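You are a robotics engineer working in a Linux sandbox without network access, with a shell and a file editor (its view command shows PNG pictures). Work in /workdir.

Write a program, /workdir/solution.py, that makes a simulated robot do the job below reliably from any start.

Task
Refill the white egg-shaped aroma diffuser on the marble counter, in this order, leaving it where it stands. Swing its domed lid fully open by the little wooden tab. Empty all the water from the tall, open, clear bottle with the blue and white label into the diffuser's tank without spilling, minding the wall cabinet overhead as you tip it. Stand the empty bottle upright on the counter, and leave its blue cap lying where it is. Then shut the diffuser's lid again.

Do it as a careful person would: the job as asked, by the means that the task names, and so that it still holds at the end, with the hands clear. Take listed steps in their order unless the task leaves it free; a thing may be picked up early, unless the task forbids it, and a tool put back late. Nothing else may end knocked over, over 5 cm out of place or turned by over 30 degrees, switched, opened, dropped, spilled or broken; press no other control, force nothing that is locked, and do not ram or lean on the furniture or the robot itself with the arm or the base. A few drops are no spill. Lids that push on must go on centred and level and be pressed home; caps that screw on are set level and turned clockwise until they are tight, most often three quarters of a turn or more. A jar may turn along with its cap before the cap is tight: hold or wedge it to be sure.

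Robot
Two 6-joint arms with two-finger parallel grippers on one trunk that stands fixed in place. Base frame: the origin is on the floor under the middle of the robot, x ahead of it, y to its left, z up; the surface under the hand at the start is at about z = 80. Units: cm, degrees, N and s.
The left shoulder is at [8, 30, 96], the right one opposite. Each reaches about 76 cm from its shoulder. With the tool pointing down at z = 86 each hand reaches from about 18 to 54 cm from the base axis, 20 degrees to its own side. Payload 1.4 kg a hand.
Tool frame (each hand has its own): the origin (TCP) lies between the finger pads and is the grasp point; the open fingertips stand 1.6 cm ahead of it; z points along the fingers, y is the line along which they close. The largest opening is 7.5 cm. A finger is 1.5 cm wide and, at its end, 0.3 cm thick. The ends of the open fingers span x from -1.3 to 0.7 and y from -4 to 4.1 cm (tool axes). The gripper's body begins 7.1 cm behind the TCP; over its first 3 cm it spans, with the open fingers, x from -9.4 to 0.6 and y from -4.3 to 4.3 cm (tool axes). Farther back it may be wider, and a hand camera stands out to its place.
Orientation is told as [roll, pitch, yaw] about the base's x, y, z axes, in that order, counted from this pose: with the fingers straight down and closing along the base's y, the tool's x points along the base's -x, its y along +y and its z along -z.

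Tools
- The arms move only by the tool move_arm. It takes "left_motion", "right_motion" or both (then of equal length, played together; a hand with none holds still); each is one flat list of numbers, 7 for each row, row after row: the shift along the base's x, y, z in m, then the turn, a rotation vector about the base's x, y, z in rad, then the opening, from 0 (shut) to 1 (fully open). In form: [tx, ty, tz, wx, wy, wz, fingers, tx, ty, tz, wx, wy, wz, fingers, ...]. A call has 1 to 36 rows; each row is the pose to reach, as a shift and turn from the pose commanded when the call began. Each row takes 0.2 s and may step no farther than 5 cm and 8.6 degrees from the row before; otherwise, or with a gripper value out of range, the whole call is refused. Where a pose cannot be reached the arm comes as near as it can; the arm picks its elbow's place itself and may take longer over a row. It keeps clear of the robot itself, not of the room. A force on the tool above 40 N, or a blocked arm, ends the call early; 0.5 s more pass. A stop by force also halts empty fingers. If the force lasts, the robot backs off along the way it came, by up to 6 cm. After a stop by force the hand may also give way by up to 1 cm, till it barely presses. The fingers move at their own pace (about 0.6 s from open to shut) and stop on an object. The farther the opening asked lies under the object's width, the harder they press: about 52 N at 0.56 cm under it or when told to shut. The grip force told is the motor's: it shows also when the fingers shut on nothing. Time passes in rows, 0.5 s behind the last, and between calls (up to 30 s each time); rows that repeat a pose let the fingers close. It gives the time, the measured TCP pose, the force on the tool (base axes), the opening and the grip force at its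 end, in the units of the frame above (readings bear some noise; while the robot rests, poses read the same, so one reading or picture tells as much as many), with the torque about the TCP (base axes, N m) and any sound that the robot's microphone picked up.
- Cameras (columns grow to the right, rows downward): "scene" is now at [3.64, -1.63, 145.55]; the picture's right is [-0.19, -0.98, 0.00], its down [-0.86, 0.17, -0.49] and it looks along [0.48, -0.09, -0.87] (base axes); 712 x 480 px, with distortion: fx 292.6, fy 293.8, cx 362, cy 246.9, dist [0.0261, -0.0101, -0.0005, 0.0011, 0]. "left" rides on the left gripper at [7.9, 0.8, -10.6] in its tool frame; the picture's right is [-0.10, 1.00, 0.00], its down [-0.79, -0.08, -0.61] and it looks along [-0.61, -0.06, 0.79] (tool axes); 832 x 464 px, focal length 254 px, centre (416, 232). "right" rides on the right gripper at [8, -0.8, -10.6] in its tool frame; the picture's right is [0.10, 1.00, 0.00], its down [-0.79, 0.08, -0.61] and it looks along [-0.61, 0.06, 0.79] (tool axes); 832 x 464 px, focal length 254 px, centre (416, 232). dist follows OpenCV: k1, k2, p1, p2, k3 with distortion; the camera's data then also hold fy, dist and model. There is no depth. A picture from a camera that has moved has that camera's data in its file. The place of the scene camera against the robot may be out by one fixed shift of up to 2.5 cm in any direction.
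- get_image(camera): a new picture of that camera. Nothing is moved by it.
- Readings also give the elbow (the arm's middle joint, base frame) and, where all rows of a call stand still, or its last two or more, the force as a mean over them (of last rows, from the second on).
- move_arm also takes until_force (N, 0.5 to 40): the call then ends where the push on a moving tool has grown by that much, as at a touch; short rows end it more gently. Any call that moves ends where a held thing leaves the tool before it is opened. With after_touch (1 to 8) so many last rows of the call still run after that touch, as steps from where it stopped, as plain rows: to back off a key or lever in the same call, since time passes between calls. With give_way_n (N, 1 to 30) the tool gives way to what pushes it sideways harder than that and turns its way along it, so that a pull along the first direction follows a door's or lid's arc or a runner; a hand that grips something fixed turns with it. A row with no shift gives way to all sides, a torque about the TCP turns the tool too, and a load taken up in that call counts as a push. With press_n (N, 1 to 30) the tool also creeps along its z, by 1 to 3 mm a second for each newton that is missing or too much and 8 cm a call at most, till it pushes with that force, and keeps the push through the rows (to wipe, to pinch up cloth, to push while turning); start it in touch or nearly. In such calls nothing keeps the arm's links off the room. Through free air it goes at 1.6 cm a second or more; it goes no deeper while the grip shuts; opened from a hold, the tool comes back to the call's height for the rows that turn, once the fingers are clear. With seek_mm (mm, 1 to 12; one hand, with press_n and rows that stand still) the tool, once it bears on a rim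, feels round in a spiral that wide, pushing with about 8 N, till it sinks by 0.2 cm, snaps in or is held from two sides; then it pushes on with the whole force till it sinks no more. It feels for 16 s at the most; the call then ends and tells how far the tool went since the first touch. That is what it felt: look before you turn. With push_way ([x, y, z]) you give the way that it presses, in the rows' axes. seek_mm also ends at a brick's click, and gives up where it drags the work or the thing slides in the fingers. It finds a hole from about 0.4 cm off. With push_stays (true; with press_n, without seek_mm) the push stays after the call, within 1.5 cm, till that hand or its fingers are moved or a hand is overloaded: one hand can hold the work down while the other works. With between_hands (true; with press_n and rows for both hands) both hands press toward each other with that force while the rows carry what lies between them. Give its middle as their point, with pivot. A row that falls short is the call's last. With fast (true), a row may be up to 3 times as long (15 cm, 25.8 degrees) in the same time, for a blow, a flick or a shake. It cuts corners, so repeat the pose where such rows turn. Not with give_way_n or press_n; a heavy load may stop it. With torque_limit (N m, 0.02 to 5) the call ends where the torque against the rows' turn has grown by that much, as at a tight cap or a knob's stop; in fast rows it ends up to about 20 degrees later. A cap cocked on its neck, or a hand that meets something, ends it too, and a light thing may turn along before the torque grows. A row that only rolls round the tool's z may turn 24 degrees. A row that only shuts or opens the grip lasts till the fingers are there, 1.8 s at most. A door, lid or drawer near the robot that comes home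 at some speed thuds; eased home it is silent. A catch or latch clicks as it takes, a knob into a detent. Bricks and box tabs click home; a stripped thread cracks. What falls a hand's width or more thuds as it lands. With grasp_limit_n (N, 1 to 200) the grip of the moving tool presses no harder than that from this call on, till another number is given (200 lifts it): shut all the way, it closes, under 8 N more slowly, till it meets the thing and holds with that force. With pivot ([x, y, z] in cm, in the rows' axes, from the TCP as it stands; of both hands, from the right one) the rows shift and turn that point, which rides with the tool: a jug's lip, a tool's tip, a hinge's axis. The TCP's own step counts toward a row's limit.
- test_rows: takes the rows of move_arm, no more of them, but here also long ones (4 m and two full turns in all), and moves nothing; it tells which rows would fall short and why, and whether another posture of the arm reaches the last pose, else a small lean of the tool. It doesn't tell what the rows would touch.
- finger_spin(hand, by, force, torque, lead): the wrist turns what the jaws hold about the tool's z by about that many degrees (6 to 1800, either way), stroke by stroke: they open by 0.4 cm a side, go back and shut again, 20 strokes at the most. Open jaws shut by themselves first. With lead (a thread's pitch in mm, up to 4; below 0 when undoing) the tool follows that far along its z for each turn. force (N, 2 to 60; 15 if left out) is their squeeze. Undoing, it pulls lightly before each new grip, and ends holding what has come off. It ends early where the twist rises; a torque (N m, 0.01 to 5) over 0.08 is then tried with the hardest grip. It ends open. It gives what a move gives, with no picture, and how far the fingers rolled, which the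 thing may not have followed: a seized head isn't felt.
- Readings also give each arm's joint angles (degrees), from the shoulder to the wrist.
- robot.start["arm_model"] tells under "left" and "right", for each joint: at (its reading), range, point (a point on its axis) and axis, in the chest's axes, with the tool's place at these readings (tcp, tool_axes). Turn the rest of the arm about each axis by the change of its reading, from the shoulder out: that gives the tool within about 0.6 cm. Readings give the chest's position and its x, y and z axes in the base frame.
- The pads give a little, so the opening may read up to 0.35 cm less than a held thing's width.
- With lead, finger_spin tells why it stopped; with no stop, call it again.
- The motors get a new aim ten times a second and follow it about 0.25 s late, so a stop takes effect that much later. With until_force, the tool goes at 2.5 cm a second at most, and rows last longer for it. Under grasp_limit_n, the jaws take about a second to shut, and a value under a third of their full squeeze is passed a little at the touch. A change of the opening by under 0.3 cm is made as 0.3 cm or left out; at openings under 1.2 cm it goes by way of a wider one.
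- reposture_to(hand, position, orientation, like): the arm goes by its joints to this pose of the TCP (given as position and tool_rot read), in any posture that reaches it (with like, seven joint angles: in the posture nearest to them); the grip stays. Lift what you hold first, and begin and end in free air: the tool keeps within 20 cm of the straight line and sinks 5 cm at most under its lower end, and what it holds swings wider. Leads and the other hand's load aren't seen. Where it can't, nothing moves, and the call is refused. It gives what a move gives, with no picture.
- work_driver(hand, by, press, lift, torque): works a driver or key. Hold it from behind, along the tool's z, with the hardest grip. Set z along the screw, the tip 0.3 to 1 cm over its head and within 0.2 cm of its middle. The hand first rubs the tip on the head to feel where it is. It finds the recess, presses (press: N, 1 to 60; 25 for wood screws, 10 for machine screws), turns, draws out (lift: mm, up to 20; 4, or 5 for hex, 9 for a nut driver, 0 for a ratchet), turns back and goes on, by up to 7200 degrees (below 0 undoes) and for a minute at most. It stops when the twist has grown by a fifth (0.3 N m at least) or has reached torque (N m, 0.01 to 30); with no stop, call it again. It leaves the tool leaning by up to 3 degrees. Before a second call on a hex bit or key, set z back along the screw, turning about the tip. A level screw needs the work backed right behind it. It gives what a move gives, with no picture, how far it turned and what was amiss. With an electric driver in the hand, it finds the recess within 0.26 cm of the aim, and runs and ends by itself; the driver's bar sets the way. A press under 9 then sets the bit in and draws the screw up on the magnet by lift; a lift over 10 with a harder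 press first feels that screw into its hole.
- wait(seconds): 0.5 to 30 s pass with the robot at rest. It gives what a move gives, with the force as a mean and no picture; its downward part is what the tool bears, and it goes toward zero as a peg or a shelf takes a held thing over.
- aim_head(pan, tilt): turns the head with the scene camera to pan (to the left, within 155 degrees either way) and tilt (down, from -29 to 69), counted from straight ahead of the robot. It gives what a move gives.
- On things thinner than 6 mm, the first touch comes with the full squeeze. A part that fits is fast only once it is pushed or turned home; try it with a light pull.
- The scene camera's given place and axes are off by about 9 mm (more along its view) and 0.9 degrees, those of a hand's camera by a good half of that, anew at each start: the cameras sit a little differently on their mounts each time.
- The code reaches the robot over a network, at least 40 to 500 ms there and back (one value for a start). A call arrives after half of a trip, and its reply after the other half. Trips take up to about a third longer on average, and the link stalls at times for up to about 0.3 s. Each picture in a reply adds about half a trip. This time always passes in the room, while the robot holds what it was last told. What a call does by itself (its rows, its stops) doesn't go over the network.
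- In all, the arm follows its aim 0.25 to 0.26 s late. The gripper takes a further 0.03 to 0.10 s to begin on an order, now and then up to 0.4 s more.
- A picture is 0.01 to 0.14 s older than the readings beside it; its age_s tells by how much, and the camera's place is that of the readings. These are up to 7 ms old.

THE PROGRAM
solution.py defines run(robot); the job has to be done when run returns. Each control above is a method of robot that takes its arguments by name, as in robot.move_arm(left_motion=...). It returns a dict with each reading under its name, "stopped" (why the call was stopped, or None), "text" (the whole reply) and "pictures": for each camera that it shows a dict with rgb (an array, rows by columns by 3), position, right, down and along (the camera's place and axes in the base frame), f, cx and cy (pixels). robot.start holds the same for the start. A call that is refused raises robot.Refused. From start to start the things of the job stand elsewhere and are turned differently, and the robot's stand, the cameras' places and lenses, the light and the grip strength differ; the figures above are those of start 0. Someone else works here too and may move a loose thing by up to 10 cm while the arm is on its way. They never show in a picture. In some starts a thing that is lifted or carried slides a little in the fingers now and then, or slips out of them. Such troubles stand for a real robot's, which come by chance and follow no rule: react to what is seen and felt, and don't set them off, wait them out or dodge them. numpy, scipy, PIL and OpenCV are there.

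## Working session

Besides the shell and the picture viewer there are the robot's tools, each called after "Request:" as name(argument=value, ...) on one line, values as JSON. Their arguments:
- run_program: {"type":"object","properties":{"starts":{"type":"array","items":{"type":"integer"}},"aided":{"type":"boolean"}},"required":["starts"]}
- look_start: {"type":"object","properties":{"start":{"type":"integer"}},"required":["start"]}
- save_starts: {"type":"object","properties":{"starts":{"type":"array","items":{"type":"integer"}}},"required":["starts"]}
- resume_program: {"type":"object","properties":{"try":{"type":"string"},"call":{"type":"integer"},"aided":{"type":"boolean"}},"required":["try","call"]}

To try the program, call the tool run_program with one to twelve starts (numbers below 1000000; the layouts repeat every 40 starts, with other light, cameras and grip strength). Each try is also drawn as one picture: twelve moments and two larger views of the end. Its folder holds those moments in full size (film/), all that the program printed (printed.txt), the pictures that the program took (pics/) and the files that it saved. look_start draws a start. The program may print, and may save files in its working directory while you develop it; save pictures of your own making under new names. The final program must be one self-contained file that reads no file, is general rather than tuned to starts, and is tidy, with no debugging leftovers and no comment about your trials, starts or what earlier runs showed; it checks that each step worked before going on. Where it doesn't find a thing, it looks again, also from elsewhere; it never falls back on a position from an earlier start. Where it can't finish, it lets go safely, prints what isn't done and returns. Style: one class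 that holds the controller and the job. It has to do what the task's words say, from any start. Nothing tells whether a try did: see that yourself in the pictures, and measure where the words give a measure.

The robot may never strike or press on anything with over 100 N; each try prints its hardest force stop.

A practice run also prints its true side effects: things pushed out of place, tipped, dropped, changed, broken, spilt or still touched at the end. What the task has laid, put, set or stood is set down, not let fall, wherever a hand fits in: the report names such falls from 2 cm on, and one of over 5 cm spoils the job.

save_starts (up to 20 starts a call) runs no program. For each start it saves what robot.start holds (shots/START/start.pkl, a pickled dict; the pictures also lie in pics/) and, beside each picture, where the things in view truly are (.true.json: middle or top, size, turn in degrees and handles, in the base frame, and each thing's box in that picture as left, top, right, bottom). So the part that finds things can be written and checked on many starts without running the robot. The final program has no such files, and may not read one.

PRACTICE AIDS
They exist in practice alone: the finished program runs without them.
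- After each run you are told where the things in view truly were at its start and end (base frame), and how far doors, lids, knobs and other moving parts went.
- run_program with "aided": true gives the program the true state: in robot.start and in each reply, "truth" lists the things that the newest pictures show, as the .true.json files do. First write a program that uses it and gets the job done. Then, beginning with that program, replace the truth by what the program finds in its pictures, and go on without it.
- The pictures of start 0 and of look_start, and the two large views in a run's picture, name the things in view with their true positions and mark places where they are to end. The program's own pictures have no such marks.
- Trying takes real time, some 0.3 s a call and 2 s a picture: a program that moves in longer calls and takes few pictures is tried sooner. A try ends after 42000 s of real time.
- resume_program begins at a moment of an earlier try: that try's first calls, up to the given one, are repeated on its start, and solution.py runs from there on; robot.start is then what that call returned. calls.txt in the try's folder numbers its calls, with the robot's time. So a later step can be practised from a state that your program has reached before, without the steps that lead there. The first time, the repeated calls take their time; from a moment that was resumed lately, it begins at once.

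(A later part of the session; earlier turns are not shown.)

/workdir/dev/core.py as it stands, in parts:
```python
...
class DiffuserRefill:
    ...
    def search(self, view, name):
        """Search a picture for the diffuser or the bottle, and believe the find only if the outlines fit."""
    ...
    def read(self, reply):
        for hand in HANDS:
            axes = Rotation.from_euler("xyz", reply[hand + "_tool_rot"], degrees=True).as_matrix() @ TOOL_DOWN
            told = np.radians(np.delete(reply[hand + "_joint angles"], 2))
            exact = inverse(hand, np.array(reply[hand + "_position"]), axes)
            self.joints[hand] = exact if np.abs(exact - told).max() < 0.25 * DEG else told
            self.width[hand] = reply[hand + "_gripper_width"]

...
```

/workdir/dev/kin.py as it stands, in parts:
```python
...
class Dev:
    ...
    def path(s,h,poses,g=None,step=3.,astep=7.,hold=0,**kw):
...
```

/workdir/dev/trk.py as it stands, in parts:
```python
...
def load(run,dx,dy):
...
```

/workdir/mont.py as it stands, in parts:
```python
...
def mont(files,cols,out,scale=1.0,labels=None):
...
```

View /workdir/v/a.png

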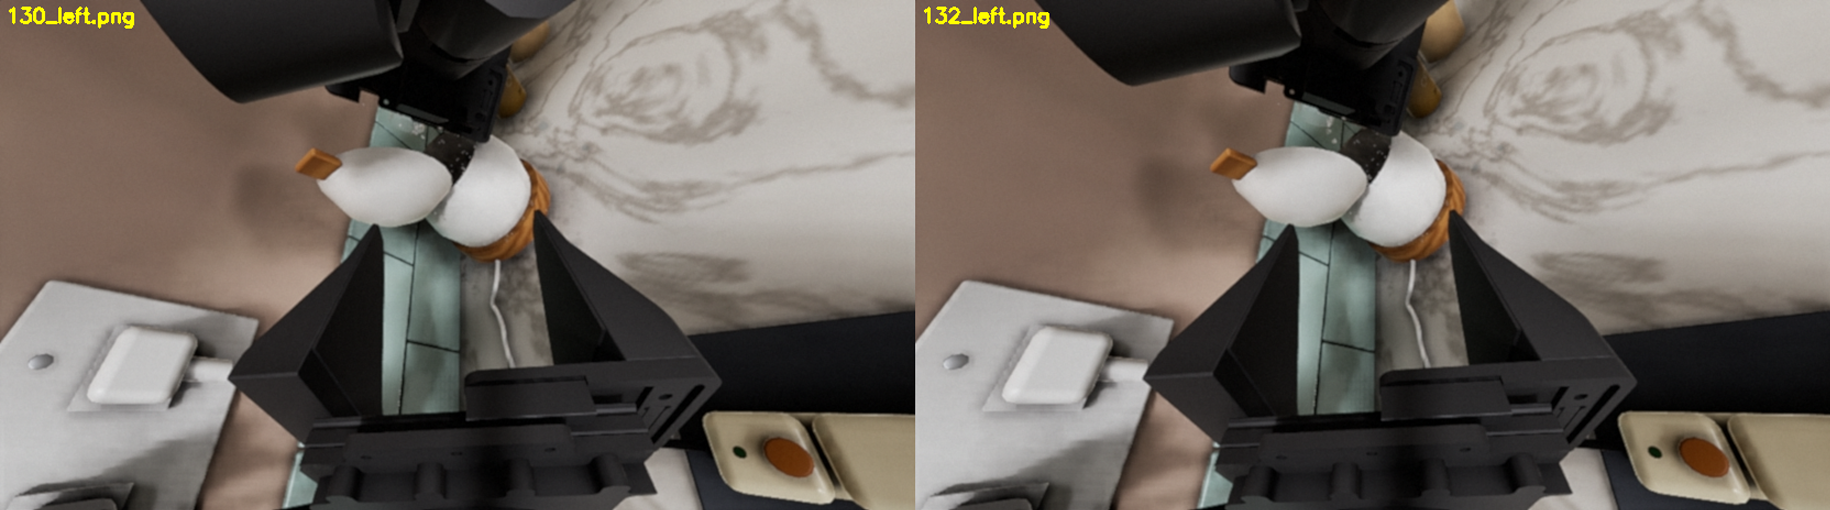

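```bash
cd /workdir/dev; python - <<'E'
import glob,cv2,numpy as np,sys; sys.path.insert(0,'/workdir'); from mont import mont
F=sorted(glob.glob('/workdir/keep/032_start87/*_left.png'))
mont([(255*(cv2.imread(f)[60:220,290:470]/255)**.7).astype('uint8') for f in F[2:14]],4,'/workdir/v/a.png',2.2,[f[-12:-9] for f in F[2:14]])
import pickle,re
from core import *
for run in sorted(glob.glob('/workdir/runs/029_*')):
    L=pickle.load(open(run+'/log.pkl','rb')); N=open(run+'/notes.txt').read(); p=int(re.findall(r'\[(\d+)\] pour',N)[-1])
    T={int(l.split()[0]):float(l.split()[1]) for l in open(run+'/calls.txt')}
    k=list(L[p-1][1].values())[0]; h=list(L[p-1][1])[0].split('_')[0]
    i=p-2
    while 'clock' not in L[i][2] or L[i][0]=='get_image': i-=1
    print(run[-8:],len(k)//7,'rows %.1f s'%(T[p-1]-T[p-2]),[re.search(r'miss (\[.*?\]) sag(\S+)',l).groups() for l in N.split('\n') if ' pour ' in l],L[i][2][h+'_contact_force'],L[p][2][h+'_contact_force'])
L=pickle.load(open('/workdir/runs/032_start87/log.pkl','rb')); print(L[7][2]['text'][:400])
E
```

```text
start104 33 rows 7.3 s [('[-0.1  0.1  0.3]', '0.7'), ('[ 0.  -0.1  0.1]', '0.8'), ('[0.1 0.1 0.6]', '0.9')] [-11.0, -2.8, -3.1] [-6.8, -4.3, -2.7]
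start105 33 rows 7.5 s [('[0. 0. 0.]', '0.7'), ('[ 0.2 -0.1  0.1]', '0.8'), ('[-0.2  0.1  0.5]', '0.8')] [1.0, -0.1, -1.1] [0.8, 0.8, 0.4]
start108 33 rows 7.2 s [('[-0.2  0.  -0.1]', '0.5'), ('[-0.1  0.2  0.1]', '0.7'), ('[ 0.2 -0.1 -0.1]', '1.0')] [9.0, 3.9, -1.8] [6.9, 0.3, 2.6]
start113 33 rows 7.5 s [('[-0.   0.2 -0. ]', '1.0'), ('[-0.  -0.2 -0.1]', '1.0'), ('[ 0.1 -0.1  1.1]', '1.6')] [1.7, 1.6, -2.4] [-4.8, -0.4, 0.4]
_start81 33 rows 7.2 s [('[ 0.1 -0.2 -0.3]', '1.3'), ('[-0.2 -0.1  0.1]', '0.9'), ('[-0.1 -0.1  0.5]', '1.0')] [2.3, 1.0, -2.3] [-8.8, 1.3, -1.9]
_start82 33 rows 7.9 s [('[-0.   0.   0.1]', '1.5'), ('[ 0.1 -0.   0.2]', '1.5'), ('[ 0.1 -0.   0.9]', '1.0')] [-10.2, 7.7, -3.0] [5.9, -5.5, 0.3]
_start85 33 rows 7.3 s [('[-0.1 -0.  -0.1]', '1.3'), ('[-0.   0.3 -0.2]', '1.3'), ('[-0.   0.1  1.2]', '1.3')] [-8.6, -2.5, -2.3] [3.3, 1.4, 2.1]
_start87 33 rows 8.8 s [('[ 0.1  0.1 -0.1]', '1.0'), ('[ 0.1  0.1 -0. ]', '1.4'), ('[-0.4 -0.3  0.8]', '1.5')] [-2.8, -1.8, -1.7] [-1.8, -1.3, -2.2]
_start90 33 rows 7.2 s [('[-0.2 -0.1 -0.3]', '0.7'), ('[ 0.1 -0.1 -0. ]', '1.2'), ('[-0.2  0.1  0.4]', '1.2')] [-8.5, -3.8, -3.0] [-3.5, -2.5, -0.2]
_start91 33 rows 7.5 s [('[-0.1 -0.1 -0.3]', '1.2'), ('[ 0.  -0.2 -0.2]', '1.2'), ('[0.1 0.1 0.8]', '1.2')] [-12.0, -5.4, -3.9] [-7.5, -0.2, -1.9]
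_start94 33 rows 7.7 s [('[0.1 0.1 0. ]', '1.1'), ('[ 0.1 -0.1  0.1]', '1.1'), ('[0.3 0.  0.7]', '1.0')] [-6.8, -2.1, -2.9] [-1.7, -0.2, -0.2]
_start96 33 rows 7.7 s [('[-0.1 -0.2 -0.3]', '0.9'), ('[ 0.2 -0.1  0.3]', '1.4'), ('[-0.2 -0.1  0.7]', '1.1')] [10.3, 4.7, -1.3] [7.1, 3.6, -1.4]
clock: 146.4
left_position: [60.98, 3.24, 96.19]
left_tool_rot: [-66.7, 45.0, 34.1]
left_contact_force: [-6.3, 1.1, 1.9]
left_torque: [0.0, 0.0, -0.02]
left_gripper_width: 7.48
left_grasp_force: 0.1
left_joint angles: [10.5, 56.1, 0.0, 68.6, -2.7, 31.7, 109.3]
left_elbow: [29.51, 25.7, 110.71]
right_position: [62.31, -18.42, 99.03]
right_tool_rot: [-74.2, 18.5, 45.4]
right_contact_force: [9.3, 7.7
```

View /workdir/v/a.png

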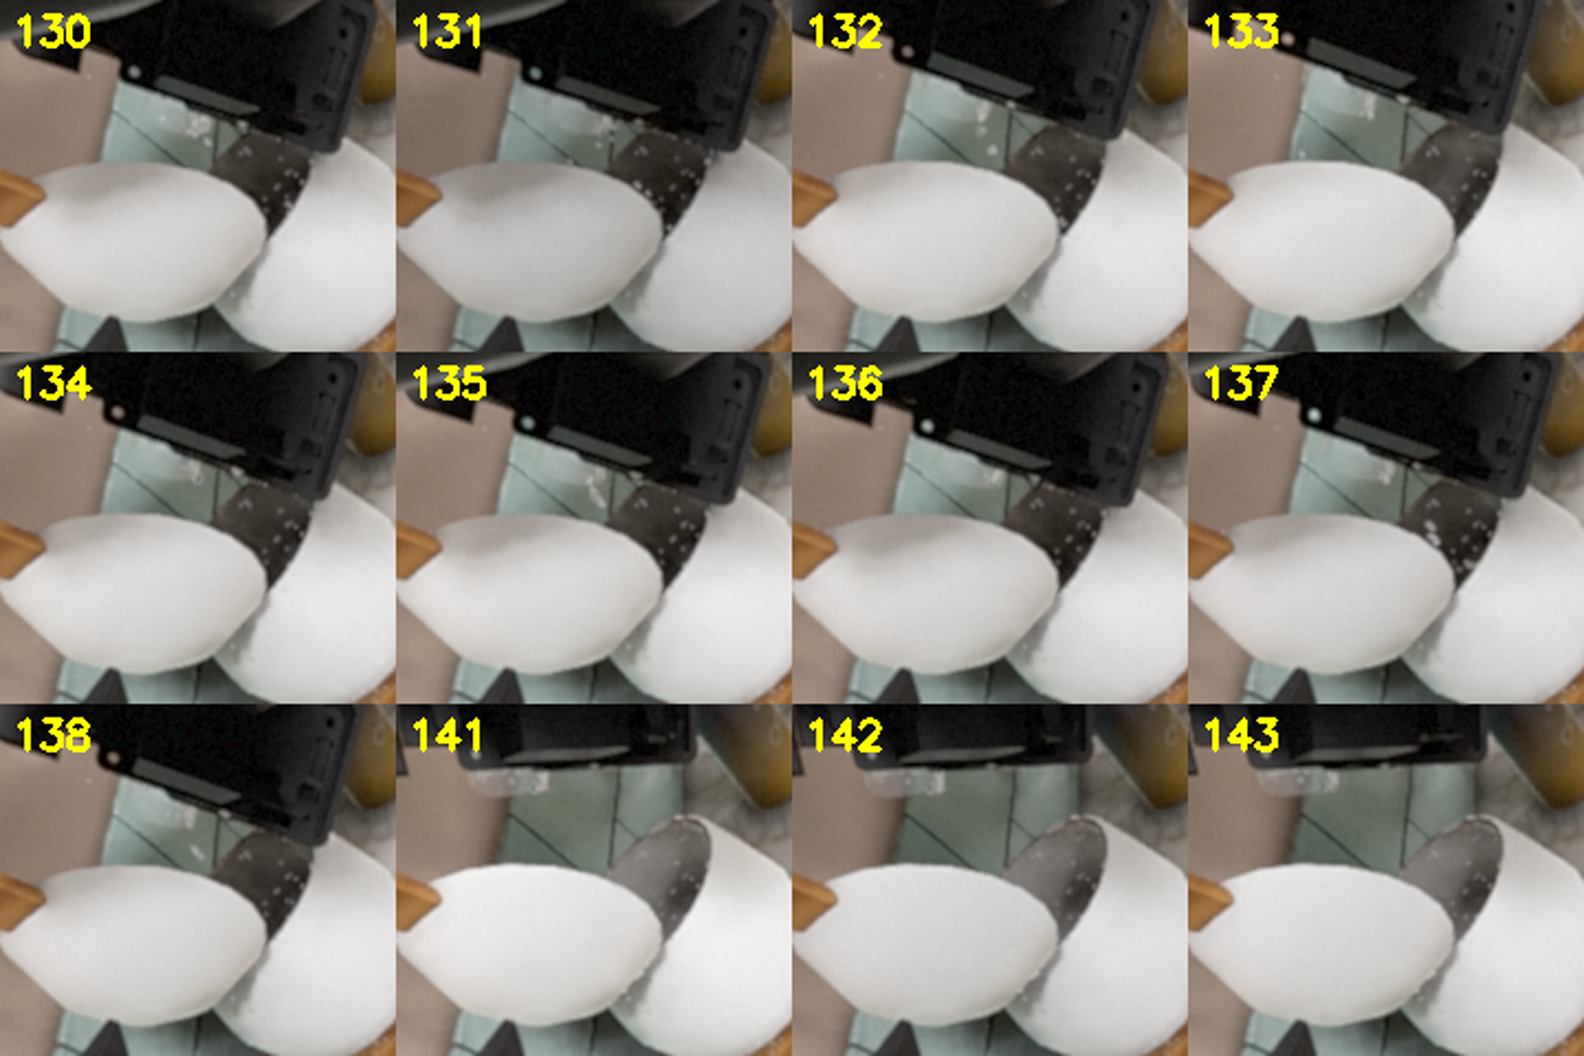

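```bash
cd /workdir; cat build.sh; wc src/*; cat src/00_head.py src/10_vision.py
```

```text
#!/bin/bash
cd /workdir; cat src/*.py > dev/core.py; cat src/*.py "$@" > solution.py
  293  2157 14287 src/00_head.py
  593  4144 35722 src/10_vision.py
   96   536  5218 src/20_motion.py
  269  2025 16773 src/30_plan.py
  310  1547 15420 src/40_job.py
 1561 10409 87420 total
"""Refill the aroma diffuser: open its lid, empty the bottle into it, stand the bottle up, shut the lid.

Lengths are in cm and angles in radians. One Kalman filter holds where the things are and how far
the arms and cameras are from their readings; it is fed by fitting outlines to the pictures. Every
motion is planned with the arm's own kinematics against a model of the room.
"""
import math
from types import SimpleNamespace

import cv2
import numpy as np
from scipy.ndimage import distance_transform_edt, grey_erosion, map_coordinates
from scipy.spatial.transform import Rotation

DEG = math.pi / 180
UP = np.array([0.0, 0.0, 1.0])
HANDS = ("right", "left")
CAMERAS = ("scene",) + HANDS
OTHER = {"right": "left", "left": "right"}
SIDE = {"right": 1, "left": -1}
THINGS = ("bottle", "diffuser")

# The arm, from the shoulder out.
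ARM_BASE = {hand: np.array([6.0, -30.0 * side, 96.0]) for hand, side in SIDE.items()}
SHOULDER, UPPER_ARM, FOREARM, WRIST, HAND, CRANK = 2.0, 26.4, 25.22, 7.4, 16.62, 4.4
FOREARM_BEND = 13.76 * DEG
JOINT_LOW = np.radians([-140, -84, 24, -86, 8, -116])
JOINT_HIGH = np.radians([140, 114, 166, 86, 172, 116])
# How far friction makes each joint trail its command, and how much more for each cm of reach.
JOINT_FRICTION = np.radians([[0.2, 0, 0.5, 0.33, 0.24, 0.28], [0, 0.019, 0, 0, 0, 0]])
# The trunk's platform and shoulders as boxes (middle, half size), alike to the left and right.
TRUNK = np.array([[[0, 0, 80], [17.0, 43, 6.5]], [[0, 30, 80], [11.5, 4.5, 21]]])
REST = np.radians([-4, -36, 119, 62, 90, 0])
# Where the head looks, and how the arms are turned from their rest, to see the counter anew.
LOOKS = ((-12, 50, [0, 0, 0, 0, 0, 0]), (-25, 56, [14, 0, -6, 4, 0, 0]), (0, 46, [4, -6, 0, -6, -15, 0]))
TOOL_DOWN = np.diag([-1.0, 1.0, -1.0])
FULL_OPENING = 7.5
CAMERA_PLACE = {"right": np.array([8.02, -0.75, -10.52]), "left": np.array([7.91, 0.86, -10.63])}
CAMERA_AXES = {hand: np.array([[0.0975 * side, 0.9952, 0.0], [-0.7871, 0.0771 * side, -0.612],
                               [-0.6091, 0.0596 * side, 0.7908]]).T for hand, side in SIDE.items()}
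# A finger's outline as its own camera sees it (tool axes, y counted outward from the pad).
FINGER_OUTLINE = np.array([[-3.51, 0, -2.4], [-0.7, 0, 1.6], [0.59, 0, 1.6], [0.59, 0.26, 1.6],
                           [0.71, 0.66, -1.22], [0.74, 1.88, -4.2]])
FINGER_HULL = np.vstack([FINGER_OUTLINE, [[0.8, 2.6, -5.4], [0.8, 2.6, -6.5], [0.8, 0, -6.5], [-5, 0, -4]]])
PALM_HULL = np.array([[x, y, z] for x in (-9.2, 0.8) for y in (-4.5, 4.5) for z in (-5.4, -8.3)])
# Points on the ends of the shut fingers.
FINGERTIP = np.array([0.0, 0.0, 1.6])
FINGERTIP_POINTS = np.array([[0.6 - share * (1.3 + 0.7 * back), side * (0.26 + 0.145 * back), 1.6 - back]
                             for back in (0, 0.25, 0.5, 0.8, 1.1, 1.5, 1.9, 2.4, 3.0, 3.8)
                             for share in (0, 0.3, 0.65, 1) for side in (1, -1)])
# Balls (x, y, z, radius) that hold a finger and the rest of the hand; the first of them are the fingers' ends.
FINGER_BALLS = np.array([[-0.45, 0.13, 1.35, 0.3], [0.35, 0.13, 1.35, 0.3], [-1.3, 0.2, 0, 0.45], [0.3, 0.2, 0, 0.45],
                         [-2.3, 0.35, -1.5, 0.6], [0.2, 0.35, -1.5, 0.6], [-3.3, 0.6, -3.2, 0.9], [-0.1, 0.7, -3.2, 1.0],
                         [-0.4, 1.3, -5.2, 1.4], [-4.2, 1.3, -5.0, 1.4], [-7.7, 1.2, -5.3, 1.5]])
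TIP_BALLS = 14
HAND_BALLS = np.array([[x, y, -7.2, 1.8] for x in (-7.8, -4.3, -0.7) for y in (-3.2, 0, 3.2)]
                      + [[-4.4, 0, z, 3.1] for z in (-10.5, -13.5, -16.5)]
                      + [[8.6, 0, -11.8, 2.6], [4.8, 0, -12.6, 1.8], [1.2, 0, -13, 1.8]])

# The furniture, and the centimetre grid on which the things that stand about are mapped.
COUNTER, COUNTER_DEPTH = 80.0, 55.0
MAP_CORNER, MAP_SIZE = np.array([15.0, -62.0, COUNTER]), (72, 112, 40)
TILE_HEIGHT, TALLEST = 15.08, 24.0
CABINET_HEIGHT, CABINET_DEPTH = 50.0, 25.0
SOCKET_HEIGHT, PLUGS_HALF = 22.0, np.array([4.0, 6.0, 3.2])
TILE_THICKNESS = 0.8

# The diffuser as (radius, height) profiles; its x axis points from the hinge to the tab.
FOOT_PROFILE = np.array([[5.34, 0.0], [6.08, 1.2], [5.9, 3.6]])
BODY_PROFILE = np.array([[5.28, 3.6], [5.56, 5.5], [5.22, 8.3], [4.63, 11.0]])
DOME_PROFILE = np.array([[4.62, 11.05], [3.25, 12.9], [1.8, 13.65], [0.3, 14.1]])
HINGE = np.array([-4.8, 0.0, 11.1])
TAB_MIDDLE, TAB_HALF = np.array([4.94, 0.0, 11.5]), np.array([0.79, 1.11, 0.18])
# Where its cord turns toward the socket.
CORD_LOOP = np.array([-10.0, 0.0, 2.5])
LID_OPEN, OPEN_WITHIN, SHUT_WITHIN = 105 * DEG, 7 * DEG, 3.5 * DEG
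# Ways to touch the lid: at a spot of the dome or (None) at the tab, with shut fingers (0) or one open finger.
LIFTING = ((None, 0), (None, 1), (None, -1))
SHUTTING = (((2.0, 0.0), 0), ((1.5, 3.0), 0), ((1.5, -3.0), 0)) + LIFTING
DIFFUSER_SPREAD = [2.5, 2.5, 0.15, 1.3 * DEG, 1.3 * DEG, 0.25]

# The bottle: its profile, and the heights of its blue band, label line and neck ring.
BOTTLE_RADIUS, BOTTLE_HEIGHT, NECK_RADIUS = 3.39, 18.8, 1.51
BOTTLE_PROFILE = np.array([[3.4, 0.0], [3.4, 13.5], [1.6, 17.0], [1.5, 18.8]])
BOTTLE_BALLS = np.array([[0, 0, z, r] for z, r in ((2.4, 3.8), (5.5, 3.7), (8.5, 3.7), (11.5, 3.7), (15, 2.7), (17.6, 1.8))])
BAND_LOW, BAND_HIGH, LABEL_TOP, NECK_RING = 2.49, 4.12, 11.45, 17.31
LIP = np.array([1.25, 0.0, BOTTLE_HEIGHT])
BOTTLE_SPREAD = [2.5, 2.5, 0.03, 0.003, 0.003]
# How far a thing may have been nudged on the counter, and the bottle may have slid in the fingers.
NUDGE = {"diffuser": np.array([0.9, 0.9, 0, 0.005, 0.005, 0.05]), "bottle": np.array([0.9, 0.9, 0, 0, 0])}
SLIP, SLIDES = np.array([1.2, 0.05, 0.8, 5 * DEG, 8 * DEG]), (0, 2, 4, -2)
# Ways to hold it (the tool's dip, the height of the grip), and from how far behind and above the hand may come.
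GRIPS = ((13 * DEG, 9.1), (18 * DEG, 7.8), (7 * DEG, 10.4))
APPROACHES = ((7.0, 1.5), (5.0, 6.0))
LIFT, SQUEEZE = 4.0, 20
# The pour: the tilt; how far the lip stays short of the tank's middle, and over its rim; how much it draws
# back for each cm that it has to be higher; how much that matters, as a longer fall splashes; and how
# little room will do round the balls that stand for the hand and the bottle.
POUR = np.array([[0, 11, 12, 0, 0.1, 0.5], [15, 8.7, 10.8, 0, 0.1, 0.5], [30, 6.2, 8.7, 0, 0.1, 0.5], [44, 4.0, 6.5, 0, 0.1, 0.5],
                 [56, 2.7, 5.2, 0, 0.1, 0.5], [68, 1.6, 4.3, 0, 0.1, 0.3], [80, 0.6, 3.2, 0.1, 0.6, -0.2],
                 [92, 0.1, 2.4, 0.3, 3.5, -0.6], [102, 0.7, 2.1, 0.45, 4, -0.6], [109, 0.5, 1.9, 0.35, 2.5, -0.6],
                 [115, 0.35, 1.8, 0.2, 0.8, -0.2], [120, 0.15, 1.8, 0.1, 0.3, 0], [125, 0.05, 1.8, 0.1, 0.15, 0.2],
                 [129, 0, 1.8, 0.1, 0.1, 0.2]]) * [DEG, 1, 1, 1, 1, 1]
# The tilts at which the aim is checked while no water runs yet, and then the tilt row by row:
# in one brisk sweep, as a thin stream splashes.
DRY_TILTS = np.radians([44, 68])
WET_TILTS = np.radians(np.r_[69, 71, np.linspace(73.5, 104, 13), np.linspace(105.5, 112, 6), np.linspace(113.6, 129, 11)])
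DRAINED = 124 * DEG

# Plans that cost less than EASY need no better; those over FEASIBLE touch something or overrun a joint.
EASY, FEASIBLE = 2.5, 50
MOST_STEPS = 18

# Kinds of outline, told along the outline's outward normal.
COOLER, WARMER, BLUE_LINE, ANY_EDGE, TILE_EDGE, BRIGHTER = range(6)


def unit(v):
    return v / (np.linalg.norm(v, axis=-1, keepdims=True) + 1e-12)


def about(axis, angle):
    """Rotation matrices about the x (0), y (1) or z (2) axis."""
    angle = np.asarray(angle, float)
    i, j = (axis + 1) % 3, (axis + 2) % 3
    m = np.zeros(angle.shape + (3, 3))
    m[..., axis, axis] = 1
    m[..., i, i] = m[..., j, j] = np.cos(angle)
    m[..., j, i] = np.sin(angle)
    m[..., i, j] = -m[..., j, i]
    return m


def turn(vector):
    """The rotation matrices of rotation vectors."""
    return Rotation.from_rotvec(vector).as_matrix()


def turn_vector(matrix):
    return Rotation.from_matrix(matrix).as_rotvec()


def tilted(xy):
    return turn([xy[0], xy[1], 0.0])


def rotate(matrix, vector):
    return np.einsum("...ij,...j->...i", matrix, vector)


def along(points, at):
    """Places on the broken lines through rows of points, with at running from 0 to 1."""
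    at = np.asarray(at) * (points.shape[-2] - 1)
    k = np.minimum(at.astype(int), points.shape[-2] - 2)
    return points[..., k, :] + (points[..., k + 1, :] - points[..., k, :]) * (at - k)[..., None]


def tool_axes(heading, dip, roll):
    """Axes of a tool that points at a heading, dips under the level and is rolled about its fingers."""
    return about(2, heading) @ about(1, np.asarray(dip) - math.pi / 2) @ TOOL_DOWN @ about(2, roll)


def circle(radius, height, count=32):
    a = np.arange(count) * 2 * math.pi / count
    return np.column_stack([radius * np.cos(a), radius * np.sin(a), np.full(count, height)])


def revolve(profile):
    return np.vstack([circle(r, z) for r, z in profile])


def profile_distance(profile, points):
    """Signed distance, a little short at the edges, from the convex solid that a profile sweeps out."""
    r, z = np.hypot(points[..., 0], points[..., 1]), points[..., 2]
    side = -np.inf
    for (r0, z0), (r1, z1) in zip(profile[:-1], profile[1:]):
        side = np.maximum(side, ((r - r0) * (z1 - z0) - (z - z0) * (r1 - r0)) / math.hypot(r1 - r0, z1 - z0))
    return np.maximum(side, np.maximum(profile[0, 1] - z, z - profile[-1, 1]))


def box_distance(middle, half, points):
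    d = np.abs(points - middle) - half
    return np.linalg.norm(np.maximum(d, 0), axis=-1) + np.minimum(d.max(-1), 0)


def forward(hand, q):
    """The joints' places and the tool's pose for joint angles q (any leading shape)."""
    side, q = SIDE[hand], np.asarray(q, float)
    swing = about(2, side * q[..., 0])
    pitch = q[..., 1] + q[..., 2] + q[..., 3]
    shoulder = ARM_BASE[hand] + SHOULDER * swing[..., 0]
    elbow = shoulder + UPPER_ARM * (swing @ about(1, q[..., 1]))[..., 2]
    wrist = elbow + FOREARM * (swing @ about(1, q[..., 1] + q[..., 2] - FOREARM_BEND))[..., 2]
    link = swing @ about(1, pitch)
    knuckle = wrist + WRIST * link[..., 2]
    axes = link @ about(0, side * (q[..., 4] - math.pi / 2)) @ about(2, side * q[..., 5])
    tcp = knuckle + HAND * axes[..., 2] + CRANK * axes[..., 0]
    return SimpleNamespace(shoulder=shoulder, elbow=elbow, wrist=wrist, knuckle=knuckle,
                           motor=-link[..., 0], tcp=tcp, axes=axes)


def inverse(hand, tcp, axes):
    """Joint angles for tool poses; a pose out of reach gets an elbow angle below its range."""
    side = SIDE[hand]
    w = tcp - HAND * axes[..., 2] - CRANK * axes[..., 0] - ARM_BASE[hand]
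    swing = np.arctan2(w[..., 1], w[..., 0])
    local = about(2, -swing) @ axes
    z, x = local[..., 2], local[..., 0]
    pitch = np.arctan2(z[..., 0], z[..., 2]) % (2 * math.pi)
    u = np.hypot(w[..., 0], w[..., 1]) - SHOULDER - WRIST * np.sin(pitch)
    v = w[..., 2] - WRIST * np.cos(pitch)
    c = (u * u + v * v - UPPER_ARM ** 2 - FOREARM ** 2) / (2 * UPPER_ARM * FOREARM)
    bend = np.arccos(np.clip(c, -1, 1))
    lift = np.arctan2(u, v) - np.arctan2(FOREARM * np.sin(bend), UPPER_ARM + FOREARM * np.cos(bend))
    elbow = bend + FOREARM_BEND - np.maximum(c - 1, 0)
    x0 = np.stack([np.cos(pitch), np.zeros_like(pitch), -np.sin(pitch)], -1)
    roll = np.arctan2((x * np.cross(z, x0)).sum(-1), (x * x0).sum(-1))
    return np.stack([side * swing, lift, elbow, pitch - lift - elbow,
                     math.pi / 2 - side * np.arcsin(np.clip(z[..., 1], -1, 1)), side * roll], -1)


def friction(q):
    arm = forward("right", q)
    return JOINT_FRICTION[0] + JOINT_FRICTION[1] * np.linalg.norm((arm.knuckle - arm.shoulder)[:2])


def joint_room(q):
    """How far the joint nearest to an end of its range is from it."""
    return np.minimum(q - JOINT_LOW, JOINT_HIGH - q).min(-1)


def shortfall(value, wanted, leeway=0.0):
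    """A cost that grows as a margin is used up, and is unbearable once its leeway is gone too."""
    return 4 * np.maximum(1 - value / wanted, 0) ** 2 + 120 * np.maximum(-value / wanted, 0) + 1000 * (value < -leeway)


def cheapest_path(layers, toll):
    """The cheapest way through layers of costs on a grid, by one cell a layer at most; toll is by axis."""
    offsets = np.indices((3,) * len(toll)) - 1
    fees = np.tensordot(toll, np.abs(offsets), 1)
    totals = [layers[0]]
    for layer in layers[1:]:
        totals.append(layer + grey_erosion(totals[-1], structure=-fees, mode="nearest"))
    cells = [np.array(np.unravel_index(np.argmin(totals[-1]), layers[0].shape))]
    for total in totals[-2::-1]:
        near = np.clip(cells[-1] + offsets.reshape(len(toll), -1).T, 0, np.array(total.shape) - 1)
        cells.append(near[np.argmin(total[tuple(near.T)] + fees.ravel())])
    return np.array(cells[::-1]), totals[-1].min() / len(layers)


def smoothed(points, cost):
    """A path with its corners rounded off as far as that costs little."""
    limit = cost(points) + 0.25
    for _ in range(12):
        rounder = np.vstack([points[0], (points[:-2] + 4 * points[1:-1] + points[2:]) / 6, points[-1]])
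        if cost(rounder) > limit:
            break
        points = rounder
    return points


def grid(*axes):
    return np.stack(np.meshgrid(*axes, indexing="ij"), -1)


class Trouble(Exception):
    """Something did not go as planned."""


class DiffuserRefill:
    """The controller and the job."""

    def __init__(self, robot):
        self.robot = robot
        self.random = np.random.default_rng(0)
        self.joints, self.width = {}, {}
        self.read(robot.start)
        self.command = {hand: self.joints[hand].copy() for hand in HANDS}
        self.sag = {hand: np.zeros(6) for hand in HANDS}
        self.opening = {hand: FULL_OPENING for hand in HANDS}
        self.pictured_at = {hand: self.joints[hand].copy() for hand in HANDS}
        self.holder = None
        self.home = None
        self.pour_cost = 0.0
        self.lid_touched = self.emptied = False
        self.setbacks = 0
        self.unseen = {name: 0 for name in THINGS}
        self.stops = {hand: [] for hand in HANDS}
        self.grip_axes = np.eye(3)
        self.clutter = np.full(MAP_SIZE, 50.0)
        self.side_wall = -45.0
        self.start_filter()

    # ------------------------------------------------------------------ what is known

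    def start_filter(self):
        """Lay out the state with the spread of each entry."""
        spreads = {"head": [1.6] * 3 + [0.6 * DEG] * 3, "wall": [5.0], "lid": [0.1 * DEG],
                   "diffuser": DIFFUSER_SPREAD, "bottle": BOTTLE_SPREAD}
        for hand in HANDS:
            spreads[hand + " joints"] = np.radians([0.7, 1, 1, 2.5, 2, 2.5])
< truncated lines 311-662 >
...     groups = {"diffuser": np.isin(model.frame, ("diffuser", "lid", "tab")), "bottle": model.frame == "bottle", "tab": model.frame == "tab"}
        return SimpleNamespace(state=x, cov=np.linalg.inv(total), model=model, good=good,
                               found={name: int((good & mine).sum()) for name, mine in groups.items()},
                               due={name: int((due & mine).sum()) for name, mine in groups.items()})

    @staticmethod
    def shows(fit, name):
        return fit.found[name] >= max(20, 0.55 * fit.due[name])

    def hides(self, view, name):
        """Whether too little of a thing could show in a picture to tell if it is there."""
        model = self.outlines(view, (name,))
        return (self.in_picture(view, self.drawn(view, model, self.state)) & (model.kind != ANY_EDGE) & (model.frame != "tab")).sum() < 20

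    def track(self, view, name):
        """Whether a picture shows a thing about where it is expected; if so, the filter learns from the picture."""
        things, kept = THINGS + ("wall",), (self.state.copy(), self.cov.copy())
        fit, held = self.fit(view, things), name == "bottle" and self.holder
        if fit.found[name] < 0.85 * fit.due[name] and not self.hides(view, name):
            self.loosen(name, SLIP if held else NUDGE[name])
            for slide in SLIDES if held and not self.shows(fit, name) else (0,):
                self.get(name)[:3] = self.get(name, kept[0])[:3] - slide * self.grip_axes[:, 2]
                nudged = self.fit(view, things)
                if nudged.found[name] > 1.12 * fit.found[name] + 5:
                    fit = nudged
        self.note("track", view, name, fit)
        self.state, self.cov = (fit.state, fit.cov) if self.shows(fit, name) else kept
        return self.shows(fit, name)

    def age_rest(self, hand):
        """What the arm's model leaves unexplained holds only near the posture where it was seen."""
        keep = math.exp(-np.sum(((self.joints[hand] - self.pictured_at[hand]) / (40 * DEG)) ** 2)) * 0.95
        part = self.part[hand + " rest"]
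        self.state[part] *= keep
        self.cov[part, :] *= keep
        self.cov[:, part] *= keep
        self.loosen(hand + " rest", self.spread[part] * math.sqrt(1 - keep ** 2))
        self.pictured_at[hand] = self.joints[hand].copy()

    # ------------------------------------------------------------------ searching the counter

    def search_counter(self, view, score):
        """The place on the counter that scores best; score gets a function that reads rings round each place."""
        pose = self.camera_pose(view)
        places = np.stack(np.meshgrid(np.arange(20, 82, 0.6), np.arange(-48, 30, 0.6)), -1).reshape(-1, 2)
        facing = np.arctan2(*(pose[0][:2] - places).T[::-1])

        def ring(channel, radius, height, span=65, count=9):
            a = facing[:, None] + np.radians(np.linspace(-span, span, count))
            points = np.stack([places[:, :1] + radius * np.cos(a), places[:, 1:] + radius * np.sin(a),
                               np.full(a.shape, COUNTER + height)], -1)
            return self.sample(channel, self.project(view, pose, points))

        return places[np.argmax(score(ring))]

    def search_diffuser(self, view):
        """Look for a wooden band under a plain white body."""
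        def score(ring):
            wood = ring(view.warmth, 6.0, 2.4, 80, 11)
            white = [ring(view.warmth, r, z) for r, z in ((5.5, 5.5), (5.2, 8.3), (4.8, 10.2))]
            light = np.hstack([ring(view.light, r, z) for r, z in ((5.5, 5.5), (5.2, 8.3), (4.8, 10.2))])
            inner = np.clip(wood - ring(view.warmth, 5.4, 5.8, 60, 11), 0, 0.7).mean(1)
            outer = np.clip(wood - ring(view.warmth, 7.6, 0, 80, 11), 0, 0.7).mean(1)
            neutral = np.median(view.warmth[view.light > np.median(view.light)])
            plain = np.clip(np.abs(np.hstack(white) - neutral), 0, 0.5).mean(1)
            dark = np.clip(np.median(view.light) - light, 0, 0.5).mean(1)
            return np.minimum(inner, outer) + 0.5 * (inner + outer) - plain - dark
        return self.search_counter(view, score)

    def search_bottle(self, view):
        """Look for a blue band, a blue line and a blue ring over one another."""
        valley = cv2.GaussianBlur(view.warmth, (0, 0), 3.0) - view.warmth

        def score(ring):
            band = ring(view.warmth, BOTTLE_RADIUS, (BAND_LOW + BAND_HIGH) / 2)
            above, below = ring(view.warmth, BOTTLE_RADIUS, 6.5), ring(view.warmth, BOTTLE_RADIUS + 1, 0)
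            stripe = np.clip(np.minimum(above, below) - band, 0, 0.5).mean(1)
            line = np.clip(ring(valley, BOTTLE_RADIUS, LABEL_TOP, 165, 12), -0.1, 0.15).mean(1)
            neck = np.clip(ring(valley, NECK_RADIUS, NECK_RING, 165, 12), -0.1, 0.3).mean(1)
            return stripe + line + 1.5 * neck
        return self.search_counter(view, score)

    def tab_evidence(self, views, origins, axes):
        """For some frames of the lid, how much the pictures speak for a small wooden patch at the tab, or against it."""
        total = 0
        for view in views:
            pose = self.camera_pose(view)
            world = origins[:, None] + (TAB_MIDDLE + [[0.3, 0, 0], [0.3, 0.6, 0], [0.3, -0.6, 0]]) @ np.swapaxes(axes, 1, 2)
            pixels = self.project(view, pose, world)
            size = view.picture["f"] * 2.0 / np.maximum((world[:, 0] - pose[0]) @ pose[1][:, 2], 1)
            around = self.sample(view.warmth, pixels[:, :1] + size[:, None, None] * circle(1, 0, 12)[:, :2])
            strength = np.clip(self.sample(view.warmth, pixels).mean(1) - np.sort(around, 1)[:, -3:].mean(1), 0, 0.7)
            ray = world[:, :1] + np.arange(1, 12, 1.0)[:, None] * unit(pose[0] - world[:, :1])
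            clear = np.minimum(profile_distance(DOME_PROFILE, (ray - origins[:, None]) @ axes),
                               profile_distance(BODY_PROFILE, ray - self.diffuser()[0])).min(1)
            shown = np.clip(0.7 + 1.5 * clear, 0, 1) * self.in_picture(view, pixels[:, 0])
            behind_hand = self.sample(view.grey, pixels[:, 0]) < 70
            total += shown * np.maximum(strength - 0.15, -0.15 * ~behind_hand)
        return total

    def dome_doubt(self, views, origins, axes):
        """For some frames of the lid, how much colour the pictures show where its white dome should be."""
        world = origins[:, None] + np.vstack([circle(3.8, 11.5, 8), circle(2, 13, 4)]) @ np.swapaxes(axes, 1, 2)
        total = 0
        for view in views:
            pose = self.camera_pose(view)
            dome, body = (self.project(view, pose, points) for points in (world, self.diffuser()[0] + circle(3, 8)))
            colour = sum(np.abs(self.sample(channel, dome) - np.median(self.sample(channel, body))) for channel in (view.warmth, view.green))
            total += 6 * np.clip(colour - 0.09, 0, 0.12).mean(1)
        return total

    def lid_follows(self, views, angle, way):
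        """Take the lid to be at an angle, unless the pictures show its tab well short of that."""
        angles = np.radians(np.arange(-2, 110, 2))
        evidence = self.tab_evidence(views, *self.lid(angle=angles))
        behind = way * (angle - angles) > 14 * DEG
        self.note("behind", angle, angles, evidence)
        follows = evidence[behind].max(initial=0) < max(0.15, 2 * evidence[~behind].max())
        self.reset("lid", angle if follows else angles[np.argmax(evidence)], [3 * DEG])
        return follows

    def search_lid(self, views):
        """Turn the diffuser, and swing its lid if that was touched, to put the tab where the pictures have it."""
        yaw = self.get("diffuser")[5]
        angles = np.radians(np.arange(-2, 110, 1.5)) if self.lid_touched else [0.0]
        turns, angles = grid(np.radians(np.arange(-180, 180, 3)), angles).reshape(-1, 2).T
        upright = tilted(self.get("diffuser")[3:5]) @ about(2, yaw + turns)
        swung = upright @ about(1, -angles)
        origins = self.diffuser()[0] + upright @ HINGE - swung @ HINGE
        evidence = self.tab_evidence(views, origins, swung)
        best = np.argmax(evidence - self.dome_doubt(views, origins, swung) - 0.4 * self.lid_touched * np.minimum(np.abs(turns), 1))
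        self.note("lid search", np.column_stack([yaw + turns, angles]), evidence, best)
        self.get("diffuser")[5] += turns[best]
        self.loosen("diffuser", [0, 0, 0, 0, 0, min(abs(turns[best]), 0.15)])
        if self.lid_touched:
            self.reset("lid", angles[best], [3 * DEG])
        return evidence[best] > 0.1

    def search_walls(self, view):
        """Find how far ahead the green tiles stand, and the side wall near which they end."""
        pose, xs, ys = self.camera_pose(view), np.arange(55, 105, 0.4), np.arange(-75, -30, 0.5)

        def green(x, y, heights):
            return self.sample(view.green, self.project(view, pose, grid(x, y, COUNTER + np.array(heights))))

        across = np.arange(-30, 30, 2.0)
        below, above, lowest = np.moveaxis(green(xs, across, [TILE_HEIGHT - 1, TILE_HEIGHT + 1, 1.5]), -1, 0)
        best = np.argmax(np.median(below - above, 1) + np.median(lowest - green(xs - 1.5, across, [0])[..., 0], 1))
        self.reset("wall", xs[best], [1.5])
        tiled = green([xs[best]], ys, [11, 12, 13])[0].mean(1) > np.median(0.8 * below[best] + 0.2 * above[best])
        self.side_wall = ys[np.argmax(np.r_[tiled[:-2] & tiled[1:-1] & tiled[2:], True])] - 3

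    def search_socket(self, view):
        """Where along the wall the white socket plate is set in the warm paint."""
        ys = np.arange(-40, 45, 0.5)
        points = grid(self.get("wall"), ys, COUNTER + SOCKET_HEIGHT + np.array([2.5, 3.5]))[0]
        white = self.sample(view.light - 2 * view.warmth, self.project(view, self.camera_pose(view), points)).mean(1)
        runs = np.convolve(white, np.ones(24), "valid")
        return ys[np.argmax(runs[24:-24] - np.maximum(runs[:-48], runs[48:])) + 36]

    def search(self, view, name):
        """Search a picture for the diffuser or the bottle, and believe the find only if the outlines fit."""
        kept = self.state.copy(), self.cov.copy()
        if name == "bottle":
            self.reset("bottle", [*self.search_bottle(view), 0, 0, 0], BOTTLE_SPREAD)
        else:
            self.reset("diffuser", [*self.search_diffuser(view), 0, 0, 0, self.get("diffuser")[5]], DIFFUSER_SPREAD)
            self.search_lid([view])
        fit = self.fit(view, (name,))
        self.note("search", view, name, fit)
        self.state, self.cov = (fit.state, fit.cov) if self.shows(fit, name) else kept
        return self.shows(fit, name)

    # ------------------------------------------------------------------ mapping what else stands about

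    def covered(self, view, pose):
        """The pixels that the arms, the diffuser and the bottle fill."""
        frames = self.frames(view)
        hulls = [revolve(profile + [0.5, 0]) @ frames[name][1].T + frames[name][0] for name, profile in
                 (("diffuser", FOOT_PROFILE), ("diffuser", BODY_PROFILE), ("lid", DOME_PROFILE + [0.8, 0.3]), ("bottle", BOTTLE_PROFILE))]
        corners = unit(grid(*[[-1, -0.4, 0.4, 1]] * 3).reshape(-1, 3))
        for hand in HANDS:
            centres, radii = self.spheres(self.arm(hand, self.joints[hand]), self.width[hand])
            hulls += [centre + corners * (radius + 0.8) for centre, radius in zip(centres, radii)]
        mask = np.zeros(view.grey.shape, np.uint8)
        for hull in hulls:
            if ((hull - pose[0]) @ pose[1][:, 2]).min() > 2:
                cv2.fillConvexPoly(mask, cv2.convexHull(self.project(view, pose, hull).astype(np.int32)), 1)
        return mask > 0

    def from_cords(self, socket, cells):
        """The distance from where cords may hang: under the diffuser's, were it taut round the body, and its neighbour's."""
        origin, axes = self.diffuser()
        cord = np.linspace(socket + [-3, -3, -3], origin + axes @ CORD_LOOP, 40) - origin
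        for _ in range(300):
            cord[1:-1] = (cord[:-2] + cord[2:]) / 2
            cord[:, :2] *= np.maximum(FOOT_PROFILE[1, 0] / np.linalg.norm(cord[:, :2], axis=1, keepdims=True), 1)
        under = np.zeros(MAP_SIZE, bool)
        for point in np.vstack([origin + cord, socket + np.linspace([-3, 3, -3], [-10, 2, -16], 15)]):
            under |= (np.linalg.norm(cells[:, :, :1, :2] - point[:2], axis=-1) < 0.75) & (cells[..., 2] < point[2])
        return distance_transform_edt(~under)

    def map_clutter(self, views):
        """Carve away the space in which any picture shows bare marble or wall; what is left stands on the counter."""
        cells, wall = grid(*map(np.arange, MAP_SIZE)) + MAP_CORNER, self.get("wall")[0]
        x, y = cells[..., 0, 0], cells[..., 0, 1]
        counter = (x > wall - COUNTER_DEPTH + 2) & (x < wall - 4) & (y > self.side_wall + 2)
        free, strange = cells[..., 2] > COUNTER + TALLEST, np.zeros_like(counter)
        for view in views:
            pose = self.camera_pose(view)
            pixels = self.project(view, pose, cells)
            shown = self.in_picture(view, pixels) & ((cells - pose[0]) @ pose[1][:, 2] > 2)
            u, v = np.moveaxis(np.rint(pixels).astype(int) * shown[..., None], -1, 0)
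            shown &= ~self.covered(view, pose)[v, u]
            marble = counter & shown[..., 0]
            light, warmth, green = (cv2.medianBlur(channel, 5) - np.median(channel[v[marble, 0], u[marble, 0]])
                                    for channel in (view.light, view.warmth, view.green))
            tiles = (np.abs(green - 0.13) < 0.09) & (np.abs(warmth + 0.13) < 0.09) & (light > -0.6)
            odd = (light < -1.0) | ~tiles & ((warmth + 1.7 * green > 0.04) | (warmth < -0.12))
            size = 2 * round(150 / np.linalg.norm(pose[0] - self.diffuser()[0])) + 1
            odd = cv2.morphologyEx(odd.astype(np.uint8), cv2.MORPH_OPEN, np.ones((size, size)))
            odd = cv2.morphologyEx(odd, cv2.MORPH_CLOSE, np.ones((2 * size + 1, 2 * size + 1)))
            self.note("mask", view, odd)
            free |= shown & (cv2.dilate(odd, np.ones((3, 3)))[v, u] == 0)
            strange |= marble & (odd[v[..., 0], u[..., 0]] > 0)
        for origin, radius in ((self.diffuser()[0], 9), (self.bottle()[0], 5)):
            strange &= np.hypot(x - origin[0], y - origin[1]) > radius
        heights = np.logical_and.accumulate(~free, axis=2).sum(2) * strange
        # Tall things may end in thin or white tops that the pictures don't set off.
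        heights = np.where(heights > 11, np.minimum(heights + 7, TALLEST), heights)
        self.note("map", heights)
        socket = np.array([wall, self.search_socket(views[0]), COUNTER + SOCKET_HEIGHT])
        solid = (cells[..., 2] < COUNTER + heights[..., None]) | (box_distance(socket, PLUGS_HALF, cells) < 0)
        self.clutter = np.minimum(distance_transform_edt(~solid) - 0.5, self.from_cords(socket, cells))
```

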